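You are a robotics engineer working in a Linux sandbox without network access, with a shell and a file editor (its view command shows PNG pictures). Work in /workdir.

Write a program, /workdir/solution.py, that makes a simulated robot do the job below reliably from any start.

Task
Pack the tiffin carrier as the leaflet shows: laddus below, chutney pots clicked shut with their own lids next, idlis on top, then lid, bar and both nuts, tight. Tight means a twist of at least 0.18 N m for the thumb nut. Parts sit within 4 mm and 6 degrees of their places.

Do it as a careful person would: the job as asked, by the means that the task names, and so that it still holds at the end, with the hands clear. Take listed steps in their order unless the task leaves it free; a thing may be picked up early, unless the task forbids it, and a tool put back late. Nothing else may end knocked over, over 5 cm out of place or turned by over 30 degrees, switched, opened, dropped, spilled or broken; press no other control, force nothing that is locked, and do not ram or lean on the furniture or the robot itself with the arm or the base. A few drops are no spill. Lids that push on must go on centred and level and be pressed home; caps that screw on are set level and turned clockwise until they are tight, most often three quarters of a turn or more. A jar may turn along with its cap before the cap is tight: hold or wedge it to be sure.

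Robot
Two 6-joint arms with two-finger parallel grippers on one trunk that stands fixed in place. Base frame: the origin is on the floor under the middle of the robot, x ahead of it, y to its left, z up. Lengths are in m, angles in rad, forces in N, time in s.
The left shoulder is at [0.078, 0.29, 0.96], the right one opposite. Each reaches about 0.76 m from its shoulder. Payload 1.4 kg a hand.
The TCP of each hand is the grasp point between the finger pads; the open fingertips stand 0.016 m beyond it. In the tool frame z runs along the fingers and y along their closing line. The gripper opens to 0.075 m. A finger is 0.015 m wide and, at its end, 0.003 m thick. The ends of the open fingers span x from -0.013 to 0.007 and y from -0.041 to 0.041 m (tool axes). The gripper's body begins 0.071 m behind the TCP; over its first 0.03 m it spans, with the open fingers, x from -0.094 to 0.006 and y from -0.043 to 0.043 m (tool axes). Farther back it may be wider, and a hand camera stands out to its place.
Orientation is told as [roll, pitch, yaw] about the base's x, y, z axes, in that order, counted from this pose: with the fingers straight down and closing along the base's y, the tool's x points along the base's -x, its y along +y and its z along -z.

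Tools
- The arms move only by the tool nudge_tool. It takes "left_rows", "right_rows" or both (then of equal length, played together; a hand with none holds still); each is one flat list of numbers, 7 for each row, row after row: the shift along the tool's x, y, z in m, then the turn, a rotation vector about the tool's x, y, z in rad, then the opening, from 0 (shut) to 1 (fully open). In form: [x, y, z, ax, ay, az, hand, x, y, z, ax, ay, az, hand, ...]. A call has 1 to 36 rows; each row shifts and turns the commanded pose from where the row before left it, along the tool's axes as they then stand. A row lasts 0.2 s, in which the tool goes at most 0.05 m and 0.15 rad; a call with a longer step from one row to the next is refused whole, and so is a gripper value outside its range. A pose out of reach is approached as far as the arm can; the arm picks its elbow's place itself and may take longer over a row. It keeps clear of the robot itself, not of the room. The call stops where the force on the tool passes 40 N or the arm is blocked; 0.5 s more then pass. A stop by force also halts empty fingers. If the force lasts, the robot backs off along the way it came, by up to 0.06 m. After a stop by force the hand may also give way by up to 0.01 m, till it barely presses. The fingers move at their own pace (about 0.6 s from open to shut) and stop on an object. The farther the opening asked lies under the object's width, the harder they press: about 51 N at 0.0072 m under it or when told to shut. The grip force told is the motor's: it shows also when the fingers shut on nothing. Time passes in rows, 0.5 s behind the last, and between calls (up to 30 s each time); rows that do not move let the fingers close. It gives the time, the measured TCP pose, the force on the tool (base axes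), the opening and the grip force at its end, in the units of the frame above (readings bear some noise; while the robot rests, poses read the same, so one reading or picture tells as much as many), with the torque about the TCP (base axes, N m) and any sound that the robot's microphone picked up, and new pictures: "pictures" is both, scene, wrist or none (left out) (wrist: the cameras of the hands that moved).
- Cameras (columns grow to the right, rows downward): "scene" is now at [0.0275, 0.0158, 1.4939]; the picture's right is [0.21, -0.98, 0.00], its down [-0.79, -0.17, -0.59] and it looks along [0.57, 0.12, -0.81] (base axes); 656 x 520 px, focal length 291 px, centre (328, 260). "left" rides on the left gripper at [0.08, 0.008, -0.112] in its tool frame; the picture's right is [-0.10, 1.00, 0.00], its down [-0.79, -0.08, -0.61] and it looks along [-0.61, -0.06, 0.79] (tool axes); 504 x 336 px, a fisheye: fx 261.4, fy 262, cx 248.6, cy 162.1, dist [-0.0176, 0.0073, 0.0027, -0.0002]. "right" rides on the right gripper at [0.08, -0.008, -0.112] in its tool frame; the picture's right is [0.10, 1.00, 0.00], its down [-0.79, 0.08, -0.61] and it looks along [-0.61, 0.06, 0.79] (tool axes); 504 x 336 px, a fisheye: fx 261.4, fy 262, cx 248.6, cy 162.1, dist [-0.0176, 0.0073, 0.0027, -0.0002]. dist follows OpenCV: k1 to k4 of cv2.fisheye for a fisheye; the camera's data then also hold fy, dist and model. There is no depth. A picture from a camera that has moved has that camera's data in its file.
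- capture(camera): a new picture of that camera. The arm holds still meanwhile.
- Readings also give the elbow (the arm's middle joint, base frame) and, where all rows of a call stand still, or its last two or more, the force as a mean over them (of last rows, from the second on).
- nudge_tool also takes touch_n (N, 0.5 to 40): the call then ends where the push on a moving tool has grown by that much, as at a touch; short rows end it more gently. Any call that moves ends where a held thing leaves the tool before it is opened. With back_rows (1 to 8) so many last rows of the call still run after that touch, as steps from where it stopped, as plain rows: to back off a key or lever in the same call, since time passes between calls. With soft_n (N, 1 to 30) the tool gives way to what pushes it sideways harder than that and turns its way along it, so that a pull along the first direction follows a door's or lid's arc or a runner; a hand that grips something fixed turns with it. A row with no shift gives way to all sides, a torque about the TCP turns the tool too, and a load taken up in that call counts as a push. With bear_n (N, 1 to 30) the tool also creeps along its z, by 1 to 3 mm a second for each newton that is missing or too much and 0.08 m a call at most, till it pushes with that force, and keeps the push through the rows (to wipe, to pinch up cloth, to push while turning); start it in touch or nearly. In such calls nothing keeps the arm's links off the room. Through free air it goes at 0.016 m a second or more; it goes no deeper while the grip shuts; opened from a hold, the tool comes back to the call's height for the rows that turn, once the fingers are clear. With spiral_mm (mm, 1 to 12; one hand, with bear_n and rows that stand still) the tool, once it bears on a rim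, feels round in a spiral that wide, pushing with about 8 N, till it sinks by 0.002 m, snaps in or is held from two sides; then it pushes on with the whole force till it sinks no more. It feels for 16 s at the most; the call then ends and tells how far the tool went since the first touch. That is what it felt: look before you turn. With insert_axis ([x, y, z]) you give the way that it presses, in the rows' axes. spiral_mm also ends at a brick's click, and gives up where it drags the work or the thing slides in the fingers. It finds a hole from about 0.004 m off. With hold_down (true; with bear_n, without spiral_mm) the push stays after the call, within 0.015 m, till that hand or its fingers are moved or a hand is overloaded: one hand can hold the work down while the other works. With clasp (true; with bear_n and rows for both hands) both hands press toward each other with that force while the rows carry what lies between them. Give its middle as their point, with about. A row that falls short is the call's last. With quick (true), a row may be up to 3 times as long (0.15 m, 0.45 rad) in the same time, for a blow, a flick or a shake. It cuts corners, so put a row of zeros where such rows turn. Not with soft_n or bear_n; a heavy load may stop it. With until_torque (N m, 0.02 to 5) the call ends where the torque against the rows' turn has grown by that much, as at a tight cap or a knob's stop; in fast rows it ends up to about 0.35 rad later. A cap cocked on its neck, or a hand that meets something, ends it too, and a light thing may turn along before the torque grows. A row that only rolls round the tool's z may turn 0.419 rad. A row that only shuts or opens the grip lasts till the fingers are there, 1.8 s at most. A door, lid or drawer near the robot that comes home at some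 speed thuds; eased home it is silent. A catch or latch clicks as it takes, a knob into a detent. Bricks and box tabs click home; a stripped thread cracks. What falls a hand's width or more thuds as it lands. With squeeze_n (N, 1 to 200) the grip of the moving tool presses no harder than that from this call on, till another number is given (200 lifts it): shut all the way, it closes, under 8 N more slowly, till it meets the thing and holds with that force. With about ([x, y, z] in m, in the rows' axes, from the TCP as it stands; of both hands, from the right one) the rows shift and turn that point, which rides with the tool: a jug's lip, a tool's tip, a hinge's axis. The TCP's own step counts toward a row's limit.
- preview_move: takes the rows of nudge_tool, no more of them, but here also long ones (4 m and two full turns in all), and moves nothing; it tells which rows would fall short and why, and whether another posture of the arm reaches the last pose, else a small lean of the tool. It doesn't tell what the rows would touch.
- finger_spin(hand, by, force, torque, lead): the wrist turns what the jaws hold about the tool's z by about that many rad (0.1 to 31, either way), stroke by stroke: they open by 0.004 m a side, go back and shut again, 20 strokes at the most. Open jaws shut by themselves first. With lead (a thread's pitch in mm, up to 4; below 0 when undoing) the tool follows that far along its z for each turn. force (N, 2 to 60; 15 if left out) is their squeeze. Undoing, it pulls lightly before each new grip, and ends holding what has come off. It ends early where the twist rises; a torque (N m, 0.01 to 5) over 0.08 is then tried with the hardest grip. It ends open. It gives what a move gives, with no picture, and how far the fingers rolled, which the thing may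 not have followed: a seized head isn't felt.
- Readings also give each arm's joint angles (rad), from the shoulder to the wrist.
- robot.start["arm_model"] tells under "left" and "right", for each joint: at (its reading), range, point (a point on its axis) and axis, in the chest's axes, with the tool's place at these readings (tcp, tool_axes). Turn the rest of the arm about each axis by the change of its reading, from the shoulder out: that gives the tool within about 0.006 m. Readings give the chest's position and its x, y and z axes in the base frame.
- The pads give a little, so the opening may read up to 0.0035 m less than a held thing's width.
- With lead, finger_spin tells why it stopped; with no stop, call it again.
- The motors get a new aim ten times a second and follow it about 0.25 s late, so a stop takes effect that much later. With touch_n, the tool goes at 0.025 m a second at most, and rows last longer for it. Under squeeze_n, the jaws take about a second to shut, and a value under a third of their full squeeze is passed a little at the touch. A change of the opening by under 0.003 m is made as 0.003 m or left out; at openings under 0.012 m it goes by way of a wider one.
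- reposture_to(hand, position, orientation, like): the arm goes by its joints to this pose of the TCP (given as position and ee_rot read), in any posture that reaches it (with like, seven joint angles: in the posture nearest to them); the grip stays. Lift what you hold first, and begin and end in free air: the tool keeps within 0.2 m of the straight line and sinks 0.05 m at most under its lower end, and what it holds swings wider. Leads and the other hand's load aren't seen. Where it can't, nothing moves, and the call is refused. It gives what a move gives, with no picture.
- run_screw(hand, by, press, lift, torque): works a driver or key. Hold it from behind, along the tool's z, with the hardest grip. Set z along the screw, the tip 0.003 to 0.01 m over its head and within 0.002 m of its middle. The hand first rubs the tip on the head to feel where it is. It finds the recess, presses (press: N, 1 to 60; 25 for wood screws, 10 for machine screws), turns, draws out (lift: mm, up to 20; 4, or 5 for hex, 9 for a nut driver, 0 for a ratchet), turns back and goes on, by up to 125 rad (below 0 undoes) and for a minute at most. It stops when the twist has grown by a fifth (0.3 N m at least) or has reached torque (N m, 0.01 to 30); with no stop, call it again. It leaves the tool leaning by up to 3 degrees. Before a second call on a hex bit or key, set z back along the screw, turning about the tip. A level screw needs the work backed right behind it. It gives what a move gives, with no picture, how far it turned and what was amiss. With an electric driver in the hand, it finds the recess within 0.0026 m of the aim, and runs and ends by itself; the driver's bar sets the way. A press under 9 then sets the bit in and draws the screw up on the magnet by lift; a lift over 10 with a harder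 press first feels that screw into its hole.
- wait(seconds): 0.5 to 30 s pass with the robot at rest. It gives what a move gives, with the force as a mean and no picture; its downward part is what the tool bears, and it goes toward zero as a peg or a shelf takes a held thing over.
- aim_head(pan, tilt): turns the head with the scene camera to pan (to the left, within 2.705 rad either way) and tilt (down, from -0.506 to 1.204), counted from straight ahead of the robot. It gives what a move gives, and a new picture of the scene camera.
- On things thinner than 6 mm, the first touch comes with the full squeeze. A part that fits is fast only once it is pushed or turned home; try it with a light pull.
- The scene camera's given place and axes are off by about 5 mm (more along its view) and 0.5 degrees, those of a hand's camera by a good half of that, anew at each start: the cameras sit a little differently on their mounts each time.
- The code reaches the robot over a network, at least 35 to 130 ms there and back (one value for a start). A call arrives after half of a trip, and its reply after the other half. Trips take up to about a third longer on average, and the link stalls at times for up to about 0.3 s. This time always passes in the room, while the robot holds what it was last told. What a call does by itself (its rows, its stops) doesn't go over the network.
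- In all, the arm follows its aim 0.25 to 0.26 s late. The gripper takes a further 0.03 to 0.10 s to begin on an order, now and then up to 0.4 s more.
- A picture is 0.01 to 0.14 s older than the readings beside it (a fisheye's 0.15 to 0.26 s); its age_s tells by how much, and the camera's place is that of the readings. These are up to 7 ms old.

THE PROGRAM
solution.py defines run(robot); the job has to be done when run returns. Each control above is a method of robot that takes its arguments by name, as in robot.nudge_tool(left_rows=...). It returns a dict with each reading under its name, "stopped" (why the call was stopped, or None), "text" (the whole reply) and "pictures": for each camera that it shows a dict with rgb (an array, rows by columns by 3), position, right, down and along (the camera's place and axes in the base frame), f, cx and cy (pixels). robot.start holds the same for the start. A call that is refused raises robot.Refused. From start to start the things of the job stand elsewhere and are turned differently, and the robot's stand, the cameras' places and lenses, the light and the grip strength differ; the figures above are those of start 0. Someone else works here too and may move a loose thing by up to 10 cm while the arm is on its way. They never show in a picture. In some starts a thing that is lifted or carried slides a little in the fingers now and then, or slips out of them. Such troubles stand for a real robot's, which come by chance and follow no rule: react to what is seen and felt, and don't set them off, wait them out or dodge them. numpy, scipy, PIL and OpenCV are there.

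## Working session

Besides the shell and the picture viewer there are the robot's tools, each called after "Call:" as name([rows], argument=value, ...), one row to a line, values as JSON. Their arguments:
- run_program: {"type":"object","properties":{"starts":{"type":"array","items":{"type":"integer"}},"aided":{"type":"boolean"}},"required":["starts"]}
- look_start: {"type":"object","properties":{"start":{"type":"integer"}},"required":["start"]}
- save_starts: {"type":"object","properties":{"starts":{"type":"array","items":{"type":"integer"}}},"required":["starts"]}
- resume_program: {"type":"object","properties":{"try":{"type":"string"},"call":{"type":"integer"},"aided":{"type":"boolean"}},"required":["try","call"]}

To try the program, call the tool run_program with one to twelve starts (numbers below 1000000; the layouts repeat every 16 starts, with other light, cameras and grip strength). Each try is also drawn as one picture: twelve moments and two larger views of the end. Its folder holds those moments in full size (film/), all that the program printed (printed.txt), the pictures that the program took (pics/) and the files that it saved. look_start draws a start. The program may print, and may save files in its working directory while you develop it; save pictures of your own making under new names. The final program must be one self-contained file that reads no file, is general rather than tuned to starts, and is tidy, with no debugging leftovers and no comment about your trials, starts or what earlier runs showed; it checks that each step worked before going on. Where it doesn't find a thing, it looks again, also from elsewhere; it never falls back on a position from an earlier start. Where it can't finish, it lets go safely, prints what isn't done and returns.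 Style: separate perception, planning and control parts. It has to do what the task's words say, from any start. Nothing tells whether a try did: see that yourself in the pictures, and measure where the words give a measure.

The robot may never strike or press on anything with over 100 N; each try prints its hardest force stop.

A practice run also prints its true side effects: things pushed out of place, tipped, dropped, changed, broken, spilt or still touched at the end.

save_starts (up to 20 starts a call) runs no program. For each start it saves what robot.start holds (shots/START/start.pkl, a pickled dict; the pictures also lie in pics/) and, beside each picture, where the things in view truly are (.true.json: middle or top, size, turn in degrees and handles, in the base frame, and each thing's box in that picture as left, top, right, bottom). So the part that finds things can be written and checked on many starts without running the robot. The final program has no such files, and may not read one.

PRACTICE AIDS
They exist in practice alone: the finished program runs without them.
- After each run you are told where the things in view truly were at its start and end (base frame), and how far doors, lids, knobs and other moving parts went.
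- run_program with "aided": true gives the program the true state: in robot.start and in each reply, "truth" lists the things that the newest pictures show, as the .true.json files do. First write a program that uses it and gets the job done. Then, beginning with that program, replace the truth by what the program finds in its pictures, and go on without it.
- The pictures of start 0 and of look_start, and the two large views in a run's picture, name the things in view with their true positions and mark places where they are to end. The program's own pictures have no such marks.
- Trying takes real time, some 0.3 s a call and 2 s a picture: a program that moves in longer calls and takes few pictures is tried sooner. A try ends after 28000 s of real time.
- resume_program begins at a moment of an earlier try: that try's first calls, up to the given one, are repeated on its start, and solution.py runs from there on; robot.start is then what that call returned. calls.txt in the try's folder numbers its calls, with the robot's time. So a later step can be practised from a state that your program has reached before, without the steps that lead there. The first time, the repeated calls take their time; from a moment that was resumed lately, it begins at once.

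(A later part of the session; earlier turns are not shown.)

```bash
cd /workdir && ls && ls dev && wc -l src/*.py && cat build.sh && head -30 solution.py
```

```text
build.sh
dev
pics
runs
shots
solution.py
src
start0
__pycache__
a.png
allcode.py
base0.py
base1.py
base2.py
c2.pkl
cal1.py
cal2.py
cal3.py
cam0.py
col.py
coll.py
coll2.py
coll3.py
coll4.py
dims.py
dips.py
ears.py
ears2.py
edge0.py
entry.py
ev.py
ex1.py
ex2.py
ex3.py
fake.py
feas.py
fhold.py
fing.py
food.py
food2.py
food3.py
food4.py
foodstat.py
framemove.py
frames.py
handview.py
harness.py
idli.py
jolt.py
jolts.py
kin0.py
laddus.py
lay.py
layers.py
lib.py
mont.py
moved.py
nutep.py
nutoff.py
nutplay.py
nutplay2.py
nutturn.py
nutvar.py
nutview.py
nz.py
old_allcode.py
opengap.py
ov.py
oz.py
pair0.py
pair1.py
pair2.py
pnp1.py
potrel.py
push0.py
q.py
q2.py
rect.py
replay.py
rings.py
rock.py
rollcalls.py
rz.py
seq.py
sheet.py
short.py
slides.py
sol_v1.py
stackview.py
stiff.py
strokes.py
sub.py
synth.py
t1.py
t2.py
t3.py
t4.py
trial.py
turns.py
twists.py
tz.py
unused.py
v.png
v1.png
zoom.py
   170 src/a_geometry.py
   221 src/b_arm.py
   328 src/c_parts.py
   250 src/d_picture.py
   426 src/e_world.py
   356 src/f_plan.py
   364 src/g_control.py
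   110 src/h_job.py
   287 src/i_steps.py
   283 src/j_pack.py
  2795 total
#!/bin/sh
# dev build: ./build.sh dev NAME  (NAME = function in dev/trial.py) ; final: ./build.sh
cd /workdir
cat src/[a-z]_*.py > dev/allcode.py
if [ "$1" = dev ]; then
printf 'import sys; sys.path.insert(0, "/workdir/dev")\nimport harness\ndef run(robot): harness.main(robot, "%s")\n' "$2" > solution.py
else cp dev/allcode.py solution.py; fi
python3 -m pyflakes dev/allcode.py 2>/dev/null || python3 -m py_compile dev/allcode.py
import sys; sys.path.insert(0, "/workdir/dev")
import harness
def run(robot): harness.main(robot, "rock")
```

```bash
cd /workdir && cat src/j_pack.py
```

```text
# =====================================================================================
# The steps of the leaflet.
# =====================================================================================

SNUG_TWIST, TIGHT_TWIST = 0.12, 0.30
WIND_STEP = 0.025
NUT_OPENING = Nut.width + Nut.release
GRIPPING = Tolerance(0.0012, 0.002, 0.04, 0.15)


class Packer(Handler):
    def __init__(self, robot):
        super().__init__(robot)
        self.stack = []         # what has been threaded on the rods
        self.nuts = {}          # by the side of their rod
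        self.tight = set()      # the hands whose nut has been felt to be tight

    def to_do(self, kind, colour=None):
        """The things of a kind that are yet to be packed; one that lies amiss in the carrier comes first."""
        things = [thing for thing in self.world.all(kind) if not thing.done and colour in (None, thing.part.colour)]
        return [thing for thing in things if thing.packed] or things

    def sort_tins(self):
        self.planner.unknown_top = TABLE_Z
        tins = sorted(self.world.all(Tin), key=lambda tin: -self.seat_votes.get(tin, 0.0))
        for tin in tins:
            tin.part = PotTin() if tin is tins[0] else DividedTin()

    def table_edge(self, y):
        """How far ahead the table begins."""
        world, picture = self.world, self.overview()
        first_tray = min(tray.pose[0, 3] for tray in self.trays.values()) - TRAY_HALF_X
        places, wood, free = world.top_view(picture, "wood", np.array([first_tray - 0.04, y, TABLE_Z]), 0.09)
        wooden = wood.sum(1) > 0.8 * free.sum(1) + 10
        return places[wooden.argmax(), 0, 0] + 0.01 if wooden.any() else first_tray

    def work_spot(self):
        """Where both arms reach over the frame."""
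        y = max(apply(self.trays["right"].pose, [-0.13, TRAY_HALF_Y, 0])[1] + 0.085, -0.06)
        spot = np.array([max(self.table_edge(y) + 0.07, 0.27), y, TABLE_Z])
        return flat_pose(*spot, bearing(spot - self.world.arms["right"].kin.shoulder) - np.pi / 2)

    def place_frame(self):
        frame, goal = self.frame, Goal(None, self.work_spot(), 0.03)
        for _ in range(4):
            distance, angle = min((gap(frame.pose @ T, goal.pose) for T in frame.part.turns()), key=lambda g: g[1])
            if distance < 0.015 and angle < 0.15 and not frame.holder:
                return
            name = frame.holder or max(HANDS, key=lambda name: self.planner.best_hold(name, [frame], [goal])[0])
            hand = self.use(name)
            self.set_down(hand, self.fetch(hand, [frame], [goal])[1])
        raise Setback("the frame does not stay where it is put")

    def thread(self, name, kind):
        """Puts a tin, the lid or the bar on the rods, down onto what is there."""
        hand, things = self.use(name), self.to_do(kind)
        part = things[0].part
        z = PLATE_H + TIN_STEP * min(len(self.stack), 3) + (LID_EAR_Z if kind is Bar else 0.0)
        mouth, holes = ROD_TOP - part.hole - z, grid([-ROD_X, ROD_X], [0], [part.hole])
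        thing, goal = self.fetch(hand, things, [Goal(self.frame, pose(p=EZ * z), mouth + 0.014)])
        self.approach(hand, goal)
        self.enter(hand, goal, mouth, holes)
        self.lower(hand, goal, FAIR, 0.003)
        for covered in self.carrier():
            covered.covered = not covered.part.period
        self.leave(hand, goal, np.array([0.001, 0.001, 0.0015, 0.015, 0.015, 0.012]))
        self.approve(thing, goal)
        self.stack.append(thing)

    def add_food(self, kind):
        """Puts a laddu or an idli into the free quarter of the top tin that is hardest to reach."""
        hand, tin, things = self.use("right"), self.stack[-1], self.to_do(kind)
        part = things[0].part
        taken = [apply(inverse(tin.pose), thing.pose[:3, 3]) for thing in self.world.all(kind) if thing.done]
        places = [place for place in FOOD_RING * heading((np.arange(4) + 0.5) * np.pi / 2)
                  if not any((np.sign(place[:2]) == np.sign(other[:2])).all() for other in taken)]
        rests = [Goal(tin, pose(p=place + EZ * TIN_FLOOR), 0.0) for place in places]
        if things[0].packed and any(self.sits_at(things[0], rest) for rest in rests):
            things[0].done = True
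            return
        quarters = [[Goal(tin, pose(p=place + EZ * (TIN_FLOOR + drop)), TIN_H + 0.004, 0.5 * drop)
                     for drop in part.drops] for place in places]
        goals = min(quarters, key=lambda g: self.planner.goal_ease(hand.name, part, g[1], part.holds(), things).max())
        thing, goal = self.fetch(hand, things, goals)
        self.approach(hand, goal)
        self.lower(hand, goal, LOOSE, 0.0)
        hand.settle(hand.bringing(goal.pose), LOOSE, thing.pose[:3, 3], 8)
        if np.hypot(*(self.world.where(thing) - goal.pose)[:2, 3]) > 0.0025:
            raise Setback(f"the {thing} does not get to its place")
        drop = goal.offset[2, 3] - TIN_FLOOR
        rest = goal.moved(pose(p=-EZ * drop))
        self.leave(hand, rest, np.array([0.0015, 0.0015, 0.001, 0.0, 0.0, 0.0]), drop + 0.003)
        self.approve(thing, rest)

    def add_pot(self, colour):
        hand, tin = self.use("right"), self.stack[-1]
        side = np.sign(tin.pose[1, 0]) * (1 if colour == "green" else -1)
        goals = [Goal(tin, pose(p=[side * SEAT_X, 0, TIN_FLOOR]), TIN_H + 0.008)]
        pot, goal = self.fetch(hand, self.to_do(Pot, colour), goals)
        self.approach(hand, goal)
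        self.lower(hand, goal, FAIR, 0.002)
        self.leave(hand, goal, np.array([0.001, 0.001, 0.001, 0.01, 0.01, 0.0]), 0.0025)
        self.approve(pot, goal)

    def close_pot(self, colour):
        """Sets a pot's own lid on it, and presses it till it clicks."""
        hand, (cap,) = self.use("right"), self.to_do(Cap, colour)
        pot = next(pot for pot in self.world.all(Pot) if pot.part.colour == colour)
        if not (hand.clicked and cap.packed):
            hand.clicked = False
            self.set_cap(hand, cap, pot)
            self.click(hand, cap, pot)
        if not hand.clicked:
            raise Setback(f"the {cap} did not click")
        cap.done = True

    def set_cap(self, hand, cap, pot):
        _, goal = self.fetch(hand, [cap], [Goal(pot, pose(p=EZ * (POT_H - CAP_SKIRT)), 0.045)])
        if pot.covered:
            pot.covered = False
            self.world.loosen([pot], on_level(0.0015, 0.0))
        self.approach(hand, goal)
        self.dip_through(hand, goal, CAP_SKIRT, 0.003, 0.0025, CENTRED, cap.pose[:3, 3])
        pot.covered = True
        self.leave(hand, goal, np.array([0.001, 0.001, 0.002, 0.03, 0.03, 0.0]), CAP_SKIRT + 0.003)

    def click(self, hand, cap, pot):
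        """Presses on the middle of a pot's lid with the shut fingers, harder each time."""
        if lean_of(cap.pose) > 0.12:
            raise Setback(f"the {cap} lies askew")
        push = inverse(cap.pose) @ self.planner.best_push(hand.name, apply(cap.pose, EZ * CAP_H), [pot, cap])
        hand.opening = 0.0
        self.hover(hand, lambda: shifted(cap.pose @ push, 0.025 * EZ))
        hand.straight(shifted(cap.pose @ push, 0.004 * EZ))
        hand.settle(shifted(cap.pose @ push, 0.003 * EZ), LOOSE, FINGERTIP[0], 5)
        hand.straight(shifted(cap.pose @ push, -0.002 * EZ), 0.004, free=False)
        for force in (12, 20, 26, 32, 36):
            if not hand.clicked:
                hand.press(force, FINGERTIP[0])
        hand.come_out()
        self.world.loosen([cap], np.array([0.0005, 0.0005, 0.002, 0.02, 0.02, 0.0]))
        self.look(hand, 2)

    # ---- the nuts ----

    def add_nut(self, side):
        """Sets a nut on a rod, where it slides down to the thread."""
        hand, self.frame.part = self.use("right"), StackedFrame()
        rod = Goal(self.frame, pose(p=[side * ROD_X, 0, ROD_TOP - NUT_SLIDE]), NUT_SLIDE + 0.017)
        nut, goal = self.fetch(hand, self.to_do(Nut), [rod])
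        self.approach(hand, goal)
        self.planner.rod_views.append(-hand.at[:3, 0])
        self.enter(hand, goal, NUT_SLIDE, np.zeros((1, 3)))
        self.nuts[side] = nut
        hand.let_go()
        self.world.put(nut, goal.pose, np.array([0.001, 0.001, 0.001, 0.01, 0.01, 0.0]), self.frame)
        nut.done = True

    def nut_gap(self, nut):
        """How far a nut has yet to go down its rod."""
        return nut.pose[2, 3] - (self.frame.pose[2, 3] + ROD_TOP - NUT_SLIDE - NUT_TRAVEL)

    def reach_round(self, hand, nut, hold):
        """Brings the open fingers round a nut; gives the point of the hand that lies on its axis."""
        point = inverse(hold)[:3, 3]
        hand.relax()
        hand.set_grip(NUT_OPENING, hand.squeeze)
        if np.linalg.norm(apply(hand.at, point) - nut.pose[:3, 3]) < 0.012:
            hand.spin(hand_coordinates(nut.pose @ hold)[5] - hand_coordinates(hand.at)[5], point)
            hand.relax()
        else:
            self.world.loosen(self.world.group(self.frame), on_level(0.002, 0.01))
            self.hover(hand, lambda: shifted(nut.pose @ hold, EZ * HOVER))
        hand.way_out = (nut.pose @ hold)[2, 3] + HOVER
        distance, angle = gap(hand.at, nut.pose @ hold)
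        if distance > 0.003 or angle > 0.07:
            hand.straight(nut.pose @ hold)
        self.world.loosen(self.world.group(self.frame), on_level(0.001, 0.01))
        self.look(hand)
        hand.settle(nut.pose @ hold, GRIPPING, point, 3)
        return point

    def pinch_nut(self, hand, nut, squeeze):
        hand.set_grip(0.0, squeeze)
        if not hand.grips(nut.part):
            raise Missing(nut)

    def run_down(self, side, spare):
        """Turns a nut, stroke by stroke, till it bears on the bar or is only a spare distance short of it."""
        if side not in self.nuts or not self.nuts[side].done:
            self.add_nut(side)
        nut, stops, turned = self.nuts[side], 0, 0.0
        hand = self.use(self.planner.turning_hand(nut))
        while self.nut_gap(nut) > spare:
            if turned > 10 * 2 * np.pi:
                raise Setback("the nut does not go down its rod")
            hold, angle = self.planner.stroke(hand.name, nut, NUT_OPENING, np.pi)
            point = self.reach_round(hand, nut, hold)
            self.pinch_nut(hand, nut, LIGHT_SQUEEZE)
            turned += max(angle, 1.5)
            try:
                hand.spin(-angle, point, 3.0, until_torque=SNUG_TWIST)
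            except Stopped:
                stops += 1
                if self.nut_gap(nut) < 0.0015 * stops:
                    return
            else:
                nut.pose, stops = shifted(nut.pose, -EZ * PITCH * angle / (2 * np.pi)), 0
            self.world.loosen([nut], np.array([0, 0, 0.0002, 0, 0, 0]))

    def steady(self, hand, nut, other_nut):
        """Holds the carrier by a nut, out of the way of the hand that is to turn the other nut."""
        hand.come_out()
        self.reach_round(hand, nut, self.planner.steadying_hold(hand.name, nut, NUT_OPENING, other_nut.pose[:3, 3]))
        self.pinch_nut(hand, nut, FULL_SQUEEZE)

    def tighten(self, name):
        """One hand turns the nut on its side till the twist, beyond that of the empty hand, is well over
        what is asked. The other hand holds the other nut, so that the carrier does not turn along."""
        nuts = dict(zip(HANDS, sorted(self.nuts.values(), key=lambda nut: -nut.pose[1, 3])))
        hand, nut, helper, turned = self.hands[name], nuts[name], self.hands[other_hand(name)], 0.0
        self.busy = helper
        self.steady(helper, nuts[helper.name], nut)
        self.busy = hand
        hand.come_out()
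        for _ in range(8):
            hold, angle = self.planner.stroke(name, nut, NUT_OPENING, 1.4)
            point = self.reach_round(hand, nut, hold)
            idle = np.mean(list(hand.wind(point, WIND_STEP, 6))[2:])
            hand.relax()
            self.pinch_nut(hand, nut, FULL_SQUEEZE)
            twists = [0.0, 0.0]
            for twist in hand.wind(point, WIND_STEP, int(angle / WIND_STEP) - 6):
                twists, turned = twists + [twist - idle], turned + WIND_STEP
                if turned > 0.35:
                    self.tight.discard(helper.name)
                if np.median(twists[-3:]) > TIGHT_TWIST:
                    hand.relax()
                    self.tight.add(name)
                    return
        raise Setback("the nut does not get tight")

    def tighten_nuts(self):
        """Tightens the nuts in turn: one that has gone far may have eased the other."""
        self.park_both()
        for name in ("right", "left") * 4:
            if name not in self.tight:
                self.tighten(name)
        if len(self.tight) < 2:
            raise Setback("the nuts do not stay tight")

    def steps(self):
        """What is to be done, in the order of the leaflet: a name, a method and its arguments."""
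        colours = ("green", "red")
        return ([("finding the trays and the frame", self.find_layout)]
                + [(f"finding the parts on the {side}", self.survey, side) for side in ("right", "left")]
                + [("telling the tins apart", self.sort_tins), ("setting the frame ready", self.place_frame),
                   ("the bottom tin", self.thread, "left", DividedTin)]
                + [(f"laddu {count}", self.add_food, Laddu) for count in range(1, 5)]
                + [("the pot tin", self.thread, "left", PotTin)]
                + [(f"the {colour} pot", self.add_pot, colour) for colour in colours]
                + [(f"the {colour} pot's lid", self.close_pot, colour) for colour in colours]
                + [("the top tin", self.thread, "left", DividedTin)]
                + [(f"idli {count}", self.add_food, Idli) for count in range(1, 5)]
                + [("the lid", self.thread, "left", Lid), ("the bar", self.thread, "right", Bar)]
                + [("putting on a nut", self.run_down, side, 0.001) for side in (1, -1)]
                + [("running a nut down", self.run_down, side, -0.002) for side in (-1, 1)]
                + [("tightening the nuts", self.tighten_nuts)])


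def run(robot):
    packer = Packer(robot)
    steps = packer.steps()
    try:
        while steps:
            packer.persist(*steps[0][1:])
            steps.pop(0)
        print("the tiffin carrier is packed")
    except Exception as trouble:
        print(f"{trouble}; not done: " + ", ".join(name for name, *_ in steps))
    packer.withdraw()
```

```bash
cd /workdir && cat src/g_control.py
```

```text
# =====================================================================================
# Control. The joints are soft and stick: long moves lead each joint by its friction,
# and the last millimetre is made with short pulses.
# =====================================================================================

STIFFNESS = np.array([80.0, 80.0, 80.0, 10.0, 10.0, 10.0])
LAG = np.array([0.0, 0.0, 0.0, 0.08, 0.08, 0.08])
ROW_TIME, MOST_ROWS, ROW_DIGITS = 0.2, 36, 4
ROW_STEP = np.array([0.046, 0.138])     # the longest shift and turn in one row
JOINT_SETS = grid(*[[0, 1]] * 6)[1:]


class Friction:
    """Learns for each joint how far its aim must lead it: a bias, and a band to either side."""

    def __init__(self, kin):
        self.kin = kin
        self.state = np.zeros((6, 2))
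        self.doubt = np.tile(np.eye(2) * 0.005 ** 2, (6, 1, 1))
        self.stick = np.zeros((6, 3))       # what a pulse needs on top of that, by its direction

    def band(self, q):
        torques = np.abs(self.kin.weight_torques(q))
        return np.array([0.008, 0.005, 0.010, 0.019, 0.019, 0.015]) + torques * [0, 0.0022, 0.001, 0.004, 0.004, 0]

    def lead(self, q, side):
        return self.state[:, 0] + side * (self.band(q) + self.state[:, 1])

    def pulse(self, q, step):
        side = np.sign(step)
        return self.lead(q, 1.1 * side) + side * self.stick[np.arange(6), side.astype(int)] + step / 0.9

    def learn_move(self, q, side, lead, travel):
        self.doubt += np.diag([(0.0003 + 0.002 * travel) ** 2, (0.0002 + 0.0015 * travel) ** 2])
        self.stick *= np.exp(-20 * travel)
        H = np.stack([np.ones(6), side], 1)
        spread = np.einsum("jab,jb->ja", self.doubt, H)
        gain = spread / ((spread * H).sum(1) + 0.002 ** 2)[:, None] * np.abs(side)[:, None]
        self.state += gain * np.clip(lead - self.lead(q, side), -0.008, 0.008)[:, None]
        self.doubt -= gain[:, :, None] * spread[:, None, :]

    def learn_pulse(self, step, moved):
        side = np.sign(step)
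        short = side * (step - moved)
        short = np.where(side * moved < 0.4 * np.abs(step), np.maximum(short, 0.0025), short)
        index = np.arange(6), side.astype(int)
        change = 0.55 * np.abs(side) * np.clip(short, -0.006, 0.006)
        self.stick[index] = np.clip(self.stick[index] + change, -0.012, 0.014)


class Tolerance:
    """How exactly a point that rides with the hand is to be placed."""

    def __init__(self, across, height, lean, yaw, down=-EZ):
        self.limits = np.array([across, across, height, lean, lean, yaw])
        self.weights = np.diag(1 / self.limits)
        self.weights[:2, 2] = down[:2] / across

    def along(self, down):
        """The same, for a point that will go on down at a slant."""
        return Tolerance(*self.limits[[0, 2, 3, 5]], down)

    def error(self, at, goal, point):
        shift = apply(goal, point) - apply(at, point)
        return self.weights @ np.r_[shift, turn_vector(goal[:3, :3] @ at[:3, :3].T)]

    def allows(self, at, goal, point):
        error = self.error(at, goal, point)
        return max(np.hypot(*error[:2]), *np.abs(error[2:])) < 1


class Hand:
    def __init__(self, robot, world, planner, name):
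        self.robot, self.world, self.planner, self.name = robot, world, planner, name
        self.arm = world.arms[name]
        self.friction = Friction(self.arm.kin)
        self.aim = self.arm.q       # joint angles of the commanded pose
        self.rounding = np.eye(4)   # by which the commanded pose differs from that of the aim
        self.in_step = False        # whether aim is known to be what the robot was told
        self.opening = MAX_OPENING  # as commanded
        self.squeeze = FULL_SQUEEZE
        self.reply = robot.start
        self.pinching = False       # whether the fingers are shut on something
        self.clicked = False        # whether a lid has been heard to snap shut
        self.way_out = None         # height to which the hand must rise before it goes anywhere else

    @property
    def at(self):
        return self.arm.tool()

    @property
    def width(self):
        return self.arm.opening

    @property
    def held(self):
        return next((thing for thing in self.world.things if thing.holder == self.name), None)

    # ---- calls ----

    def take_readings(self, reply, way=()):
        self.reply = reply
        self.clicked |= "snap" in reply["text"]
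        for name, arm in self.world.arms.items():
            arm.read(reply, way if name == self.name else ())

    def synchronise(self):
        """Makes the commanded pose a known one: where the hand is."""
        T = self.arm.kin.tool(self.arm.q)
        c = [float(v) for v in hand_coordinates(T)]
        self.aim, self.rounding = self.arm.q, np.eye(4)
        try:
            self.take_readings(self.robot.reposture_to(hand=self.name, position=c[:3], orientation=c[3:],
                                                       like=[float(v) for v in np.insert(self.arm.q, 2, 0.0)]))
            self.in_step = True
        except self.robot.Refused:
            self.in_step = False

    def in_rows(self, first, last):
        """Joint angles from the first to the last, with no more than a row's step from each to the next."""
        count = 1
        while True:
            between = np.linspace(first, last, count + 1)
            T = self.arm.kin.tool(between)
            excess = np.max([gap(*pair) for pair in zip(T, T[1:])] / ROW_STEP)
            if excess < 1:
                return between
            count = int(count * excess) + 1

    def send(self, aims, way=(), **options):
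        """Plays joint aims, one a row. Raises a Setback if the robot stops short."""
        limits, rows, last, rounding = self.arm.kin.limits, [], self.aim, self.rounding
        for aim in np.clip(aims, limits[:, 0] + 0.003, limits[:, 1] - 0.003):
            between = self.in_rows(last, aim)
            T = self.arm.kin.tool(between)
            for before, after, passed in zip(T, T[1:], between[1:]):
                row = np.round(move_of(inverse(before @ rounding) @ after), ROW_DIGITS)
                rounding = inverse(after) @ before @ rounding @ small_move(row)
                rows.append((row, passed, rounding))
            last = aim
        batches = np.array_split(np.arange(len(rows)), (len(rows) - 1) // MOST_ROWS + 1)
        for batch in batches:
            flat = [float(v) for i in batch for v in (*rows[i][0], self.opening / MAX_OPENING)]
            try:
                reply = self.robot.nudge_tool(**{self.name + "_rows": flat}, **options)
            except self.robot.Refused as refusal:
                self.in_step = False
                raise Setback(f"the {self.name} hand's move was refused: {refusal}")
            short = "out of reach" in reply["text"] or "commanded pose is now" in reply["text"]
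            stopped = reply["stopped"] or short and "it fell short"
            self.take_readings(reply, way if batch is batches[-1] and not stopped else ())
            self.aim, self.rounding = rows[batch[-1]][1:]
            self.pinching = self.opening == 0 and self.width > 0.003
            if stopped:
                self.aim, self.in_step = self.arm.q, False
                raise Stopped(f"the {self.name} hand was stopped: {stopped}")
            if self.has_lost_load():
                raise Setback(f"the {self.held} slipped out of the {self.name} hand")

    # ---- moves ----

    def exert(self, q, force, point):
        """Lead of the joints with which a point of the hand pushes with a force."""
        T, P, A = self.arm.kin.chain(q)
        lever = (T[..., :3, :3] @ point + T[..., :3, 3])[..., None, :] - P
        return (np.cross(lever, force) * A).sum(-1) / STIFFNESS

    def bearing_load(self, q):
        """Lead of the joints that carries what the hand holds."""
        thing = self.held
        return self.exert(q, thing.part.weight * EZ, thing.pose[:3, 3]) if thing else 0 * q

    def relaxed(self, q):
        """The aim at which no joint strains against its friction."""
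        return q + self.friction.lead(q, 0) + self.bearing_load(q)

    def joint_way(self, poses):
        """The readings that take the real hand through poses."""
        arm, way, flank = self.arm, [self.arm.q], self.arm.side
        for T in poses:
            flank = arm.side_after(flank, arm.solve(T, flank) - way[-1])
            way.append(arm.solve(T, flank))
            if arm.kin.slack(way[-1]) < -0.07:
                raise Setback(f"the {self.name} hand cannot reach that far")
        return np.array(way)

    def follow(self, poses, free=True):
        """Takes the real hand through poses, one a row; free says that it touches nothing."""
        self.follow_joints(self.joint_way(poses), free)

    def aims_along(self, way):
        """A smoothed way, the side toward which each joint moves on it, and the aims that lead along it."""
        way = np.vstack([way, way[-1], way[-1]])
        way[1:-1] = (way[:-2] + 2 * way[1:-1] + way[2:]) / 4
        steps, sides = np.diff(way, axis=0), [np.zeros(6)]
        for before, step in zip([steps[0], *steps], steps):
            turning = (before * sides[-1] > 0.003) & (step * sides[-1] < 0)
            sides.append(np.clip(sides[-1] + np.where(turning, 0, step / 0.0015), -1, 1))
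        way, sides = way[1:], np.array(sides[1:])
        return way, sides, way + self.friction.lead(way, sides) + self.bearing_load(way) + LAG * steps / ROW_TIME

    def follow_joints(self, way, free=True):
        before, (way, sides, aims) = self.arm.q, self.aims_along(way)
        steps = np.diff(way, axis=0, prepend=[before])
        self.send(np.vstack([aims, aims[-1], self.relaxed(way[-1])]), way[:-4])
        steady = (np.abs(sides[-7:].sum(0)) == len(sides[-7:])) & (np.abs(steps[-8:].sum(0)) > 0.006) & free
        self.friction.learn_move(self.arm.q, sides[-1] * steady, aims[-1] - self.bearing_load(way[-1]) - self.arm.q,
                                 min(np.linalg.norm(way[-1] - before), 1.0))

    def go(self, goal, pace=0.028):
        """Goes to a pose by a clear way."""
        self.come_out()
        opening = max(self.width, self.opening)
        way = self.planner.route(self.name, self.arm.within_reach(goal), opening)
        self.follow(self.planner.timed(self.name, way, opening, pace))

    def straight(self, goal, pace=0.012, free=True):
        way = np.array([hand_coordinates(self.at), hand_coordinates(self.arm.within_reach(goal))])
        self.follow(self.planner.timed(self.name, way, self.width, pace), free)

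    def swing(self, point):
        """How a point of the hand moves with the shoulder's pitch."""
        T, P, A = self.arm.kin.chain(self.arm.q)
        return np.cross(A[1], apply(T, point) - P[1])

    def dip(self, depth, point):
        """Lowers a point of the hand by the shoulder alone, so that the other joints stay where they are."""
        steps = np.linspace(0, -depth / self.swing(point)[2], int(abs(depth) / 0.002) + 2)
        self.follow_joints(self.arm.q + steps[:, None] * np.eye(6)[1], False)

    def before_dip(self, goal, depth, point):
        """The pose from which a dip of this depth leads to a goal."""
        _, P, A = self.arm.kin.chain(self.arm.q)
        return turned_about(goal, P[1], A[1] * depth / self.swing(point)[2])

    def spin(self, angle, point, push=0.0, **options):
        """Turns the hand about the upright through one of its points, pushing down; it stays strained."""
        start, steps = self.at, np.r_[0.3, np.ones(int(abs(angle) / 0.125)), 0.5, 0.2]
        poses = [turned_about(start, apply(start, point), EZ * angle * t) for t in np.cumsum(steps) / steps.sum()]
        way, _, aims = self.aims_along(self.joint_way(poses))
        self.send(aims + self.exert(way, -EZ * push, point), way[:-3], **options)

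    def twist(self, point):
        """Clockwise torque of the motors about the upright through a point of the hand, their friction included."""
        lever = -self.at[:3, :3] @ point
        return self.reply[self.name + "_torque"][2] + np.cross(lever, self.reply[self.name + "_ft_force"])[2]

    def wind(self, point, step, count):
        """Turns clockwise about the upright through a point in small steps, and yields the twist after each."""
        start = self.at
        way = self.joint_way([turned_about(start, apply(start, point), -EZ * step * (i + 1)) for i in range(count)])
        for q in way[1:]:
            self.send([q + self.friction.lead(q, np.clip((q - way[0]) / 0.004, -1, 1))] * 2)
            yield self.twist(point)

    def relax(self):
        if not self.in_step:
            self.synchronise()
        self.send([self.relaxed(self.arm.q)])

    def pulse(self, step):
        """Moves joints by a few mrad; those whose step is zero stay put."""
        before = self.arm.q
        aim = before + self.friction.pulse(before, step) + self.bearing_load(before)
        self.send([aim, aim, self.relaxed(before + step)])
        self.friction.learn_pulse(step, self.arm.q - before)

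    def best_step(self, error, tolerance, point):
        """The pulse that leaves the least error, seeing that each joint that moves adds scatter."""
        arm = self.arm
        T, P, A = arm.kin.chain(arm.q)
        J = tolerance.weights @ np.vstack([np.cross(A, apply(T, point) - P).T, A.T])
        weights = (J ** 2).sum(0)
        Js = J * JOINT_SETS[:, None, :]
        steps = np.linalg.solve(Js.transpose(0, 2, 1) @ Js + np.diag(0.02 * weights), (error @ Js)[..., None])[..., 0]
        scatter = 0.0007 ** 2 * JOINT_SETS + (0.25 * steps) ** 2
        costs = ((error - steps @ J.T) ** 2).sum(1) + (weights * scatter).sum(1)
        step = np.clip(steps[costs.argmin()], -0.015, 0.015)
        return step + (arm.side_after(arm.side, np.sign(step)) - arm.side) * arm.errors[ArmModel.PLAY]

    def settle(self, goal, tolerance, point=np.zeros(3), tries=12):
        """Corrects the pose till a point of the hand is within the tolerance."""
        goal, stick, stuck = self.arm.within_reach(goal), self.friction.stick.copy(), 0
        while True:
            error = tolerance.error(self.at, goal, point)
            if tolerance.allows(self.at, goal, point):
                return True
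            if stuck == 2:
                self.friction.stick = stick
            if stuck == 2 or tries == 0:
                return False
            self.pulse(self.best_step(error, tolerance, point))
            left, tries = np.linalg.norm(tolerance.error(self.at, goal, point)), tries - 1
            stuck = stuck + 1 if left > max(0.8 * np.linalg.norm(error), 3) else 0

    def set_grip(self, opening, squeeze=FULL_SQUEEZE):
        if not self.in_step:
            self.synchronise()
        self.opening = float(np.clip(opening, 0.0, MAX_OPENING))
        options = {} if squeeze == self.squeeze else {"squeeze_n": squeeze}
        self.squeeze = squeeze
        self.send([self.aim] * 2, **options)

    def look(self, tries=1):
        picture = self.world.develop(self.name, self.robot.capture(camera=self.name)["pictures"][self.name])
        self.world.observe(picture, tries)
        return picture

    # ---- holding ----

    def bringing(self, T):
        """The pose of the hand that brings what it holds to T."""
        return T @ inverse(self.held.pose)

    def has_lost_load(self):
        return bool(self.held) and self.width < 0.4 * self.held.part.width

    def grips(self, part):
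        return max(part.width - 0.006, 0.4 * part.width) < self.width < part.width + 0.004

    def shut_on(self, thing, hold):
        """Shuts the fingers, which draws the thing to their middle."""
        self.set_grip(0.0, thing.part.squeeze)
        if not self.grips(thing.part):
            raise Setback(f"the {self.name} hand did not get hold of the {thing}")
        thing.home = thing.home if thing.packed else thing.pose
        thing.packed = isinstance(thing.part, Frame)
        self.world.hand_over(thing, self.name)
        thing.pose = shifted(thing.pose, -EY * (thing.pose @ hold)[1, 3])
        self.world.loosen([thing], np.array([0.0004, 0.001, 0.0004, 0.03, 0.015, 0.03]), self.at)

    def let_go(self):
        """Opens the fingers; where they are hemmed in, a little higher up, so that they do not wedge."""
        thing = self.held
        opening = max(self.width, thing.part.width) + thing.part.release
        self.world.hand_over(thing, None)
        self.relax()
        for _ in range(4):
            self.set_grip(opening, self.squeeze)
            if self.width > opening - 0.0007:
                return
            self.set_grip(min(self.width - 0.001, opening - 0.003), self.squeeze)
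            self.rise(0.004)

    def rise(self, height):
        self.straight(shifted(self.at, EZ * height))

    def come_out(self):
        """Lets go of what the fingers pinch but are not to carry, and rises from where they have reached into."""
        if not self.in_step:
            self.synchronise()
        if self.pinching and not self.held:
            self.relax()
            self.set_grip(self.width + 0.012, self.squeeze)
        if self.way_out is not None:
            self.rise(max(self.way_out - self.at[2, 3], 0.003))
            self.way_out = None

    def press(self, force, point):
        """Pushes down with a point of the hand and eases off again."""
        q, shares = self.arm.q, (0.15, 0.3, 0.5, 0.7, 0.85, 1, 1, 1, 0.6, 0.3, 0)
        self.send(self.relaxed(q) + np.outer(shares, self.exert(q, -EZ * force, point)))
```

```bash
cd /workdir && cat src/i_steps.py src/h_job.py
```

```text
# =====================================================================================
# Handling: picking things up, fitting them, and making good what goes wrong.
# =====================================================================================

COARSE = Tolerance(0.003, 0.01, 0.05, 0.06)
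ROUGH = Tolerance(0.002, 0.005, 0.03, 0.04)
FAIR = Tolerance(0.0009, 0.0012, 0.025, 0.02)
LOOSE = Tolerance(0.001, 0.0012, 0.04, 0.1)
CLOSE = Tolerance(0.0007, 0.0015, 0.025, 0.008)
CENTRED = Tolerance(0.0005, 0.0015, 0.025, 0.1)


class Handler(Surveyor):
    def __init__(self, robot):
        super().__init__(robot)
        self.busy = self.hands["right"]     # the hand that is at work
        self.goal = None                    # of what it carries

    def use(self, name):
        """The hand for the next step; the other one makes way."""
        if self.busy.name != name:
            self.park(self.busy)
            self.world.loosen(self.world.group(self.frame), on_level(0.002, 0.01))
        self.busy = self.hands[name]
        return self.busy

    def both_hands(self):
        return self.busy, self.hands[other_hand(self.busy.name)]

    def park_both(self):
        for hand in self.both_hands():
            self.park(hand)

    # ---- keeping track ----

    def look(self, hand, tries=1):
        """Takes a picture; what is not where it should be is looked for near there."""
        world, load = self.world, hand.held
        if load and load.part.period:
            world.loosen([load], SLIDE, hand.at)
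        picture = hand.look(tries)
        if load and load.share < CLEAR_SHARE and not load.covered:
            world.regain(picture, load, 5 * SLIDE, hand.at, sinking=load.part.hole is None)
        for thing in world.things:
            loose = not (thing.packed or thing.holder or isinstance(thing.part, Tray))
            if loose and thing.sight == "missed" and gap(hand.at, thing.pose)[0] < 0.25:
                world.refind(picture, thing)
        return picture

    def locate(self, hand, thing):
        """Looks round for a thing, first from where it would show best if it had stayed put."""
        views = self.planner.poses_facing(hand.name, thing.pose[:3, 3], (0.17, 0.27), hand.opening)
        view = self.planner.clearest(hand.name, views[:30], [thing], hand.opening)
        if view is not None:
            hand.go(view)
            self.look(hand, 3)
            if thing.sight == "seen":
                return
        places = [(thing.pose[:3, 3], 4)] + [(other.pose[:3, 3], 3) for other in (self.trays[hand.name], self.frame)]
        for place, count in places:
            for picture in self.tour(hand, place + 0.02 * EZ, (0.22, 0.36), count):
                if thing.sight == "seen" or self.world.refind(picture, thing, 0.2, place):
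                    return
        raise Missing(thing)

    def confirm(self, hand, thing, place):
        """Makes sure that a thing still stands at this place."""
        self.look(hand)
        distance, angle = gap(place, thing.pose)
        if thing.sight == "missed":
            raise Missing(thing)
        if distance > 0.008 or thing.part.period and angle > 0.12:
            raise Setback(f"the {thing} has been moved")

    def carrier(self):
        return [thing for thing in self.world.things if thing.packed and not thing.covered]

    def hover(self, hand, place, seen=False):
        """Goes to a pose over the carrier, which place() works out, and makes sure that the carrier is there."""
        hand.go(place(), 0.02 if hand.held else 0.028)
        self.look(hand, 2)
        wide = [thing for thing in self.carrier() if thing.part.radius > 0.05]
        if not (seen or any(thing.sight == "seen" for thing in wide)):
            self.locate(hand, max(wide, key=lambda thing: thing.pose[2, 3]))
            hand.go(place(), 0.02)
            self.look(hand, 2)
        hand.way_out = hand.at[2, 3]

    # ---- picking up and putting down ----

    def pick(self, hand, thing, hold, lift):
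        place = thing.pose
        hand.come_out()
        hand.opening = min(hand.opening, thing.opening)
        hand.go(shifted(place @ hold, EZ * (lift if thing.packed and not thing.part.period else HOVER)))
        hand.set_grip(thing.opening, hand.squeeze)
        self.confirm(hand, thing, place)
        hand.way_out = hand.at[2, 3]
        hand.settle(shifted(thing.pose @ hold, EZ * (hand.at - thing.pose @ hold)[2, 3]), COARSE, tries=2)
        hand.straight(shifted(thing.pose @ hold, EZ * 0.001))
        hand.settle(thing.pose @ hold, FAIR, tries=6)
        self.confirm(hand, thing, place)
        if thing.packed:
            hand.way_out = hand.at[2, 3] + lift
        hand.shut_on(thing, hold)
        hand.come_out()
        self.look(hand, 2)

    def fetch(self, hand, things, goals):
        """Picks up one of these things, unless the hand has one; gives it and its goal."""
        if not hand.held:
            self.pick(hand, *self.planner.best_hold(hand.name, things, goals)[1:], goals[0].lift)
        self.goal = self.planner.best_goal(hand.name, hand.held, goals)
        return hand.held, self.goal

    def peek(self, hand, T):
        """Looks past a wide load at the carrier from beside a pose, till a view changes little; tells if it showed."""
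        shifts = [r * heading(a) + z * EZ for r, z in ((0.05, 0.005), (0.08, 0.01)) for a in np.arange(12) * np.pi / 6]
        views, seen = np.array([shifted(T, by) for by in shifts]), False
        for _ in range(3):
            view, before = self.planner.clearest(hand.name, views, self.carrier(), hand.width), self.frame.pose
            if view is None:
                break
            hand.go(view, 0.02)
            self.world.loosen(self.world.group(self.frame), on_level(0.001, 0.01))
            self.look(hand, 3)
            seen |= any(thing.sight == "seen" for thing in self.carrier())
            distance, angle = gap(before, self.frame.pose)
            if distance < 0.0025 and angle < 0.012:
                break
            views = views[np.linalg.norm(views[:, :3, 3] - view[:3, 3], axis=1) > 0.045]
        return seen

    def approach(self, hand, goal):
        """Carries a thing to above its goal."""
        def place():
            return hand.bringing(goal.above(goal.lift))

        self.hover(hand, place, hand.held.part.radius > 0.05 and self.peek(hand, place()))
        hand.settle(place(), ROUGH, hand.held.pose[:3, 3], 4)

    def height(self, thing, goal, points=np.zeros((1, 3))):
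        """How high the highest of these points of a thing stands over its place at the goal."""
        return (apply(inverse(goal.pose) @ self.world.where(thing), points) - points)[..., 2].max()

    def dip_through(self, hand, goal, height, before, beyond, tolerance, point):
        """Takes exact aim with a held thing from a little farther up, and dips it through a height over its goal."""
        def start():
            return hand.before_dip(hand.bringing(goal.above(height)), before, point)

        tolerance = tolerance.along(-hand.swing(point) / hand.swing(point)[2])
        hand.straight(start())
        for _ in range(3):
            self.look(hand, 3)
            if tolerance.allows(hand.at, start(), point):
                break
            hand.settle(start(), tolerance, point)
        if hand.held.sight == "missed":
            raise Setback(f"the {hand.held} has shifted in the fingers")
        hand.dip((apply(hand.at, point) - apply(hand.bringing(goal.above(height)), point))[2] + beyond, point)

    def enter(self, hand, goal, mouth, holes):
        """Brings the holes of a held part over the rods' tips, which it meets this high over its goal."""
        thing, part, misses = hand.held, hand.held.part, []
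        point, tolerance = apply(thing.pose, holes.mean(0)), CLOSE if part.period else CENTRED
        view = unit((inverse(goal.pose) @ hand.at)[:3, 0] * [1, 1, 0])
        for _ in range(4 if part.period else 10):
            aim = goal.moved(pose(p=next_try(misses, part.catch, view)))
            self.world.loosen([self.frame], on_level(0.0004, 0.004) * isinstance(part, Nut))
            self.dip_through(hand, aim, mouth, part.sight, 0.0085, tolerance, point)
            self.look(hand)
            if 0.0025 < mouth - self.height(thing, goal, holes) < 0.006:
                hand.dip(0.004, point)
                self.look(hand)
            if mouth - self.height(thing, goal, holes) > 0.0055:
                return
            misses.append(apply(inverse(goal.pose) @ self.world.where(thing), holes.mean(0)))
            hand.dip(-0.008 - part.sight, point)
        self.world.loosen(self.world.group(self.frame), on_level(0.002, 0.03))
        raise Setback(f"the {thing} does not go onto the rods")

    def lower(self, hand, goal, tolerance, overshoot):
        """Takes a held thing straight down to its goal. In a tin, its mirror images would mislead the eye."""
        thing = hand.held
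        hand.straight(hand.bringing(goal.above(0.007)), free=False)
        thing.covered = not thing.part.period
        self.look(hand)
        thing.covered = False
        hand.settle(hand.bringing(goal.above(0.006)), tolerance, thing.pose[:3, 3], 8)
        hand.straight(hand.bringing(goal.above(-overshoot)), 0.004, free=False)

    def leave(self, hand, goal, spread, drop=0.004):
        """Lets go of a thing that is no higher than this over its goal, and looks where it has come to rest."""
        thing = hand.held
        if self.height(thing, goal) > drop:
            raise Setback(f"the {thing} does not go all the way down")
        hand.let_go()
        self.world.put(thing, goal.pose, spread, goal.base)
        self.world.loosen(self.world.group(self.frame), on_level(0.0005, 0.004))
        hand.come_out()
        picture = self.look(hand, 2)
        if thing.sight != "seen":
            self.world.regain(picture, thing, 2.5 * spread)
        if thing.sight != "seen":
            self.locate(hand, thing)

    @staticmethod
    def sits_at(thing, goal):
        off, part = move_of(inverse(goal.pose) @ thing.pose), thing.part
        return (thing.sight == "seen" and np.hypot(*off[:2]) < part.play and abs(off[2]) < 0.75 * part.play
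                and np.linalg.norm(off[3:6 if part.period else 5]) < 0.08)

    def approve(self, thing, goal):
        """Counts a thing as packed for good, if it is seen to sit at its goal."""
        if not self.sits_at(thing, goal):
            raise Setback(f"the {thing} does not sit right")
        thing.done = True

    def set_down(self, hand, goal):
        """Sets what the hand holds on the table or a tray."""
        thing = hand.held
        hand.go(hand.bringing(goal.above(goal.lift)), 0.016)
        self.look(hand, 2)
        hand.way_out = hand.at[2, 3] + 0.02
        self.lower(hand, goal, ROUGH, 0.002)
        hand.let_go()
        self.world.set_down(thing)
        hand.come_out()
        self.locate(hand, thing)

    def put_back(self, hand):
        self.goal = None
        self.set_down(hand, self.planner.best_goal(hand.name, hand.held, [Goal(None, hand.held.home, HOVER)]))

    # ---- setbacks ----

    def recover(self, setback, let_go):
        """Gets the hands into the open, finds again what has gone missing, and puts a load back if told to."""
        hand, goal, missing = self.busy, self.goal, getattr(setback, "thing", None)
        if hand.has_lost_load():
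            missing = hand.held
            if goal and goal.base and np.hypot(*(self.world.where(missing) - goal.pose)[:2, 3]) < 0.015:
                self.world.put(missing, goal.pose, np.array([0.003, 0.003, 0.003, 0.03, 0.03, 0.0]), goal.base)
            else:
                self.world.set_down(missing)
        for each in self.both_hands():
            each.come_out()
        if missing and not missing.holder:
            self.locate(hand, missing)
        elif hand.held and let_go:
            self.put_back(hand)

    def persist(self, step, *arguments, tries=7):
        """Does a step, and tries it again after setbacks; every other time with a fresh hold."""
        setback = None
        for attempt in range(tries):
            try:
                if setback:
                    self.recover(setback, attempt % 2 == 0)
                return step(*arguments)
            except Setback as latest:
                print(latest)
                setback = latest
        raise setback

    def withdraw(self):
        """Puts back what a hand still holds, or else opens it low over where that came from, and parks both hands."""
        def clear():
            self.recover(None, True)
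            self.park_both()

        def give_up():
            hand = self.busy
            if hand.held:
                hand.go(hand.bringing(shifted(hand.held.home, 0.003 * EZ)), 0.012)
                hand.let_go()
            for hand in self.hands.values():
                hand.set_grip(MAX_OPENING if hand.way_out is None else hand.width + 0.012)
                hand.rise(0.05)

        for attempt in (clear, clear, clear, give_up):
            try:
                return attempt()
            except Exception as trouble:
                print(f"the hands are not clear: {trouble}")
# =====================================================================================
# Surveying: looking round for the trays, the frame and the parts.
# =====================================================================================

PARKED = {"left": (0.14, 0.48, 0.99, 0.0, 0.0, 0.9), "right": (0.21, -0.30, 1.0, 0.0, 0.0, 0.0)}
PARTS = {"left": [(Tin(), 3), (Lid(), 1)],
         "right": [(Laddu(), 4), (Idli(), 4), (Cap("red"), 1), (Cap("green"), 1), (Pot("red"), 1), (Pot("green"), 1),
                   (Bar(), 1), (Nut(), 2)]}


class Surveyor:
    def __init__(self, robot):
        self.robot = robot
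        self.world = World(robot.start)
        self.planner = Planner(self.world)
        self.hands = {name: Hand(robot, self.world, self.planner, name) for name in HANDS}
        self.trays, self.frame, self.seat_votes = {}, None, {}

    # ---- looking round ----

    def park(self, hand):
        hand.go(hand_pose(PARKED[hand.name]))

    def overview(self, pan=0.1, tilt=0.98):
        reply = self.robot.aim_head(pan=pan, tilt=tilt)
        self.hands["left"].take_readings(reply)
        picture = self.world.develop("scene", reply["pictures"]["scene"])
        self.world.observe(picture, 3)
        return picture

    def find_layout(self):
        world = self.world
        for hand in self.hands.values():
            self.park(hand)
        for pan, tilt in ((0.1, 0.98), (0.35, 0.9), (-0.2, 0.9), (0.1, 1.15)):
            picture = self.overview(pan, tilt)
            for T in world.find_trays(picture):
                if all(gap(T, tray.pose)[0] > 0.2 for tray in world.all(Tray)):
                    world.track(picture, world.add(Tray(), T, on_level(0.01, 0.04)), 3)
            if len(world.all(Tray)) == 2:
                self.trays = dict(zip(HANDS, sorted(world.all(Tray), key=lambda tray: -tray.pose[1, 3])))
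                middle = np.mean([tray.pose[:3, 3] for tray in self.trays.values()], 0)
                for T in world.find(picture, Frame(), middle, 0.24, TABLE_Z):
                    if world.ground(T[:3, 3]) == TABLE_Z:
                        self.frame = world.add(Frame(), T, on_level(0.005, 0.1))
                        self.frame.packed = True
                        world.track(picture, self.frame)
                        self.planner.unknown_top = TABLE_Z + TRAY_FLOOR + HANDLE_Z + HANDLE_R
                        return
        raise Setback("the trays and the frame were not found")

    def stock(self, side):
        return [thing for thing in self.world.things if any(thing.part is part for part, _ in PARTS[side])]

    def missing(self, side, credit=0):
        counts = [(part, count - sum(t.part is part and t.credit >= credit for t in self.world.things))
                  for part, count in PARTS[side]]
        return [(part, count) for part, count in counts if count > 0]

    def take_stock(self, picture, side):
        world = self.world
        for thing in self.stock(side):
            if thing.credit <= 0 or thing.sight == "missed" and thing.credit < 3:
                world.remove(thing)
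        for part, count in self.missing(side):
            for T in world.find(picture, part, self.trays[side].pose[:3, 3], 0.2):
                if count > 0 and world.is_vacant(part, T):
                    world.track(picture, world.add(part, T, first_spread(part)))
                    count -= 1
        for tin in world.all(Tin):
            if tin.sight == "seen":
                self.seat_votes[tin] = self.seat_votes.get(tin, 0.0) + world.seat_evidence(picture, tin)

    def tour(self, hand, point, distances, count, tries=2):
        """Yields pictures of a point from several sides."""
        for view in self.planner.viewpoints(hand.name, point, distances, count, hand.opening):
            if hand.arm.slack(view) > 0.03:
                try:
                    hand.go(view)
                except Setback:
                    continue
                yield hand.look(tries)

    def calibrate(self, side):
        """Fixes an arm's errors by the edges of its tray, till several views in a row agree."""
        hand, tray = self.hands[side], self.trays[side]
        before = self.world.state()
        for _ in range(3):
            agreed = 0
            for count in (1, 4):
                for _ in self.tour(hand, tray.pose[:3, 3] - 0.08 * EX, (0.29, 0.38), count, 3):
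                    agreed += 1 if tray.sight == "seen" and tray.share > 0.65 else -1
            if agreed >= 3:
                return
            self.world.restore(before)
        raise Setback(f"the {side} hand's camera does not show its tray where it should")

    def survey(self, side):
        """Looks at a tray from many sides: this finds its parts and calibrates the arm further."""
        hand, tray = self.hands[side], self.trays[side]
        self.calibrate(side)
        for offset, count in ((0.01, 4), (0.08, 2), (-0.03, 3), (0.1, 3), (0.03, 4)):
            for picture in self.tour(hand, tray.pose[:3, 3] + offset * EX, (0.22, 0.33), count):
                self.take_stock(picture, side)
            if not self.missing(side, credit=2):
                break
        if self.missing(side, credit=1):
            raise Setback("not found: " + ", ".join(part.name for part, _ in self.missing(side, credit=1)))
        list(self.tour(hand, self.frame.pose[:3, 3] + 0.04 * EZ, (0.26, 0.38), 2, 3))
        self.park(hand)
```

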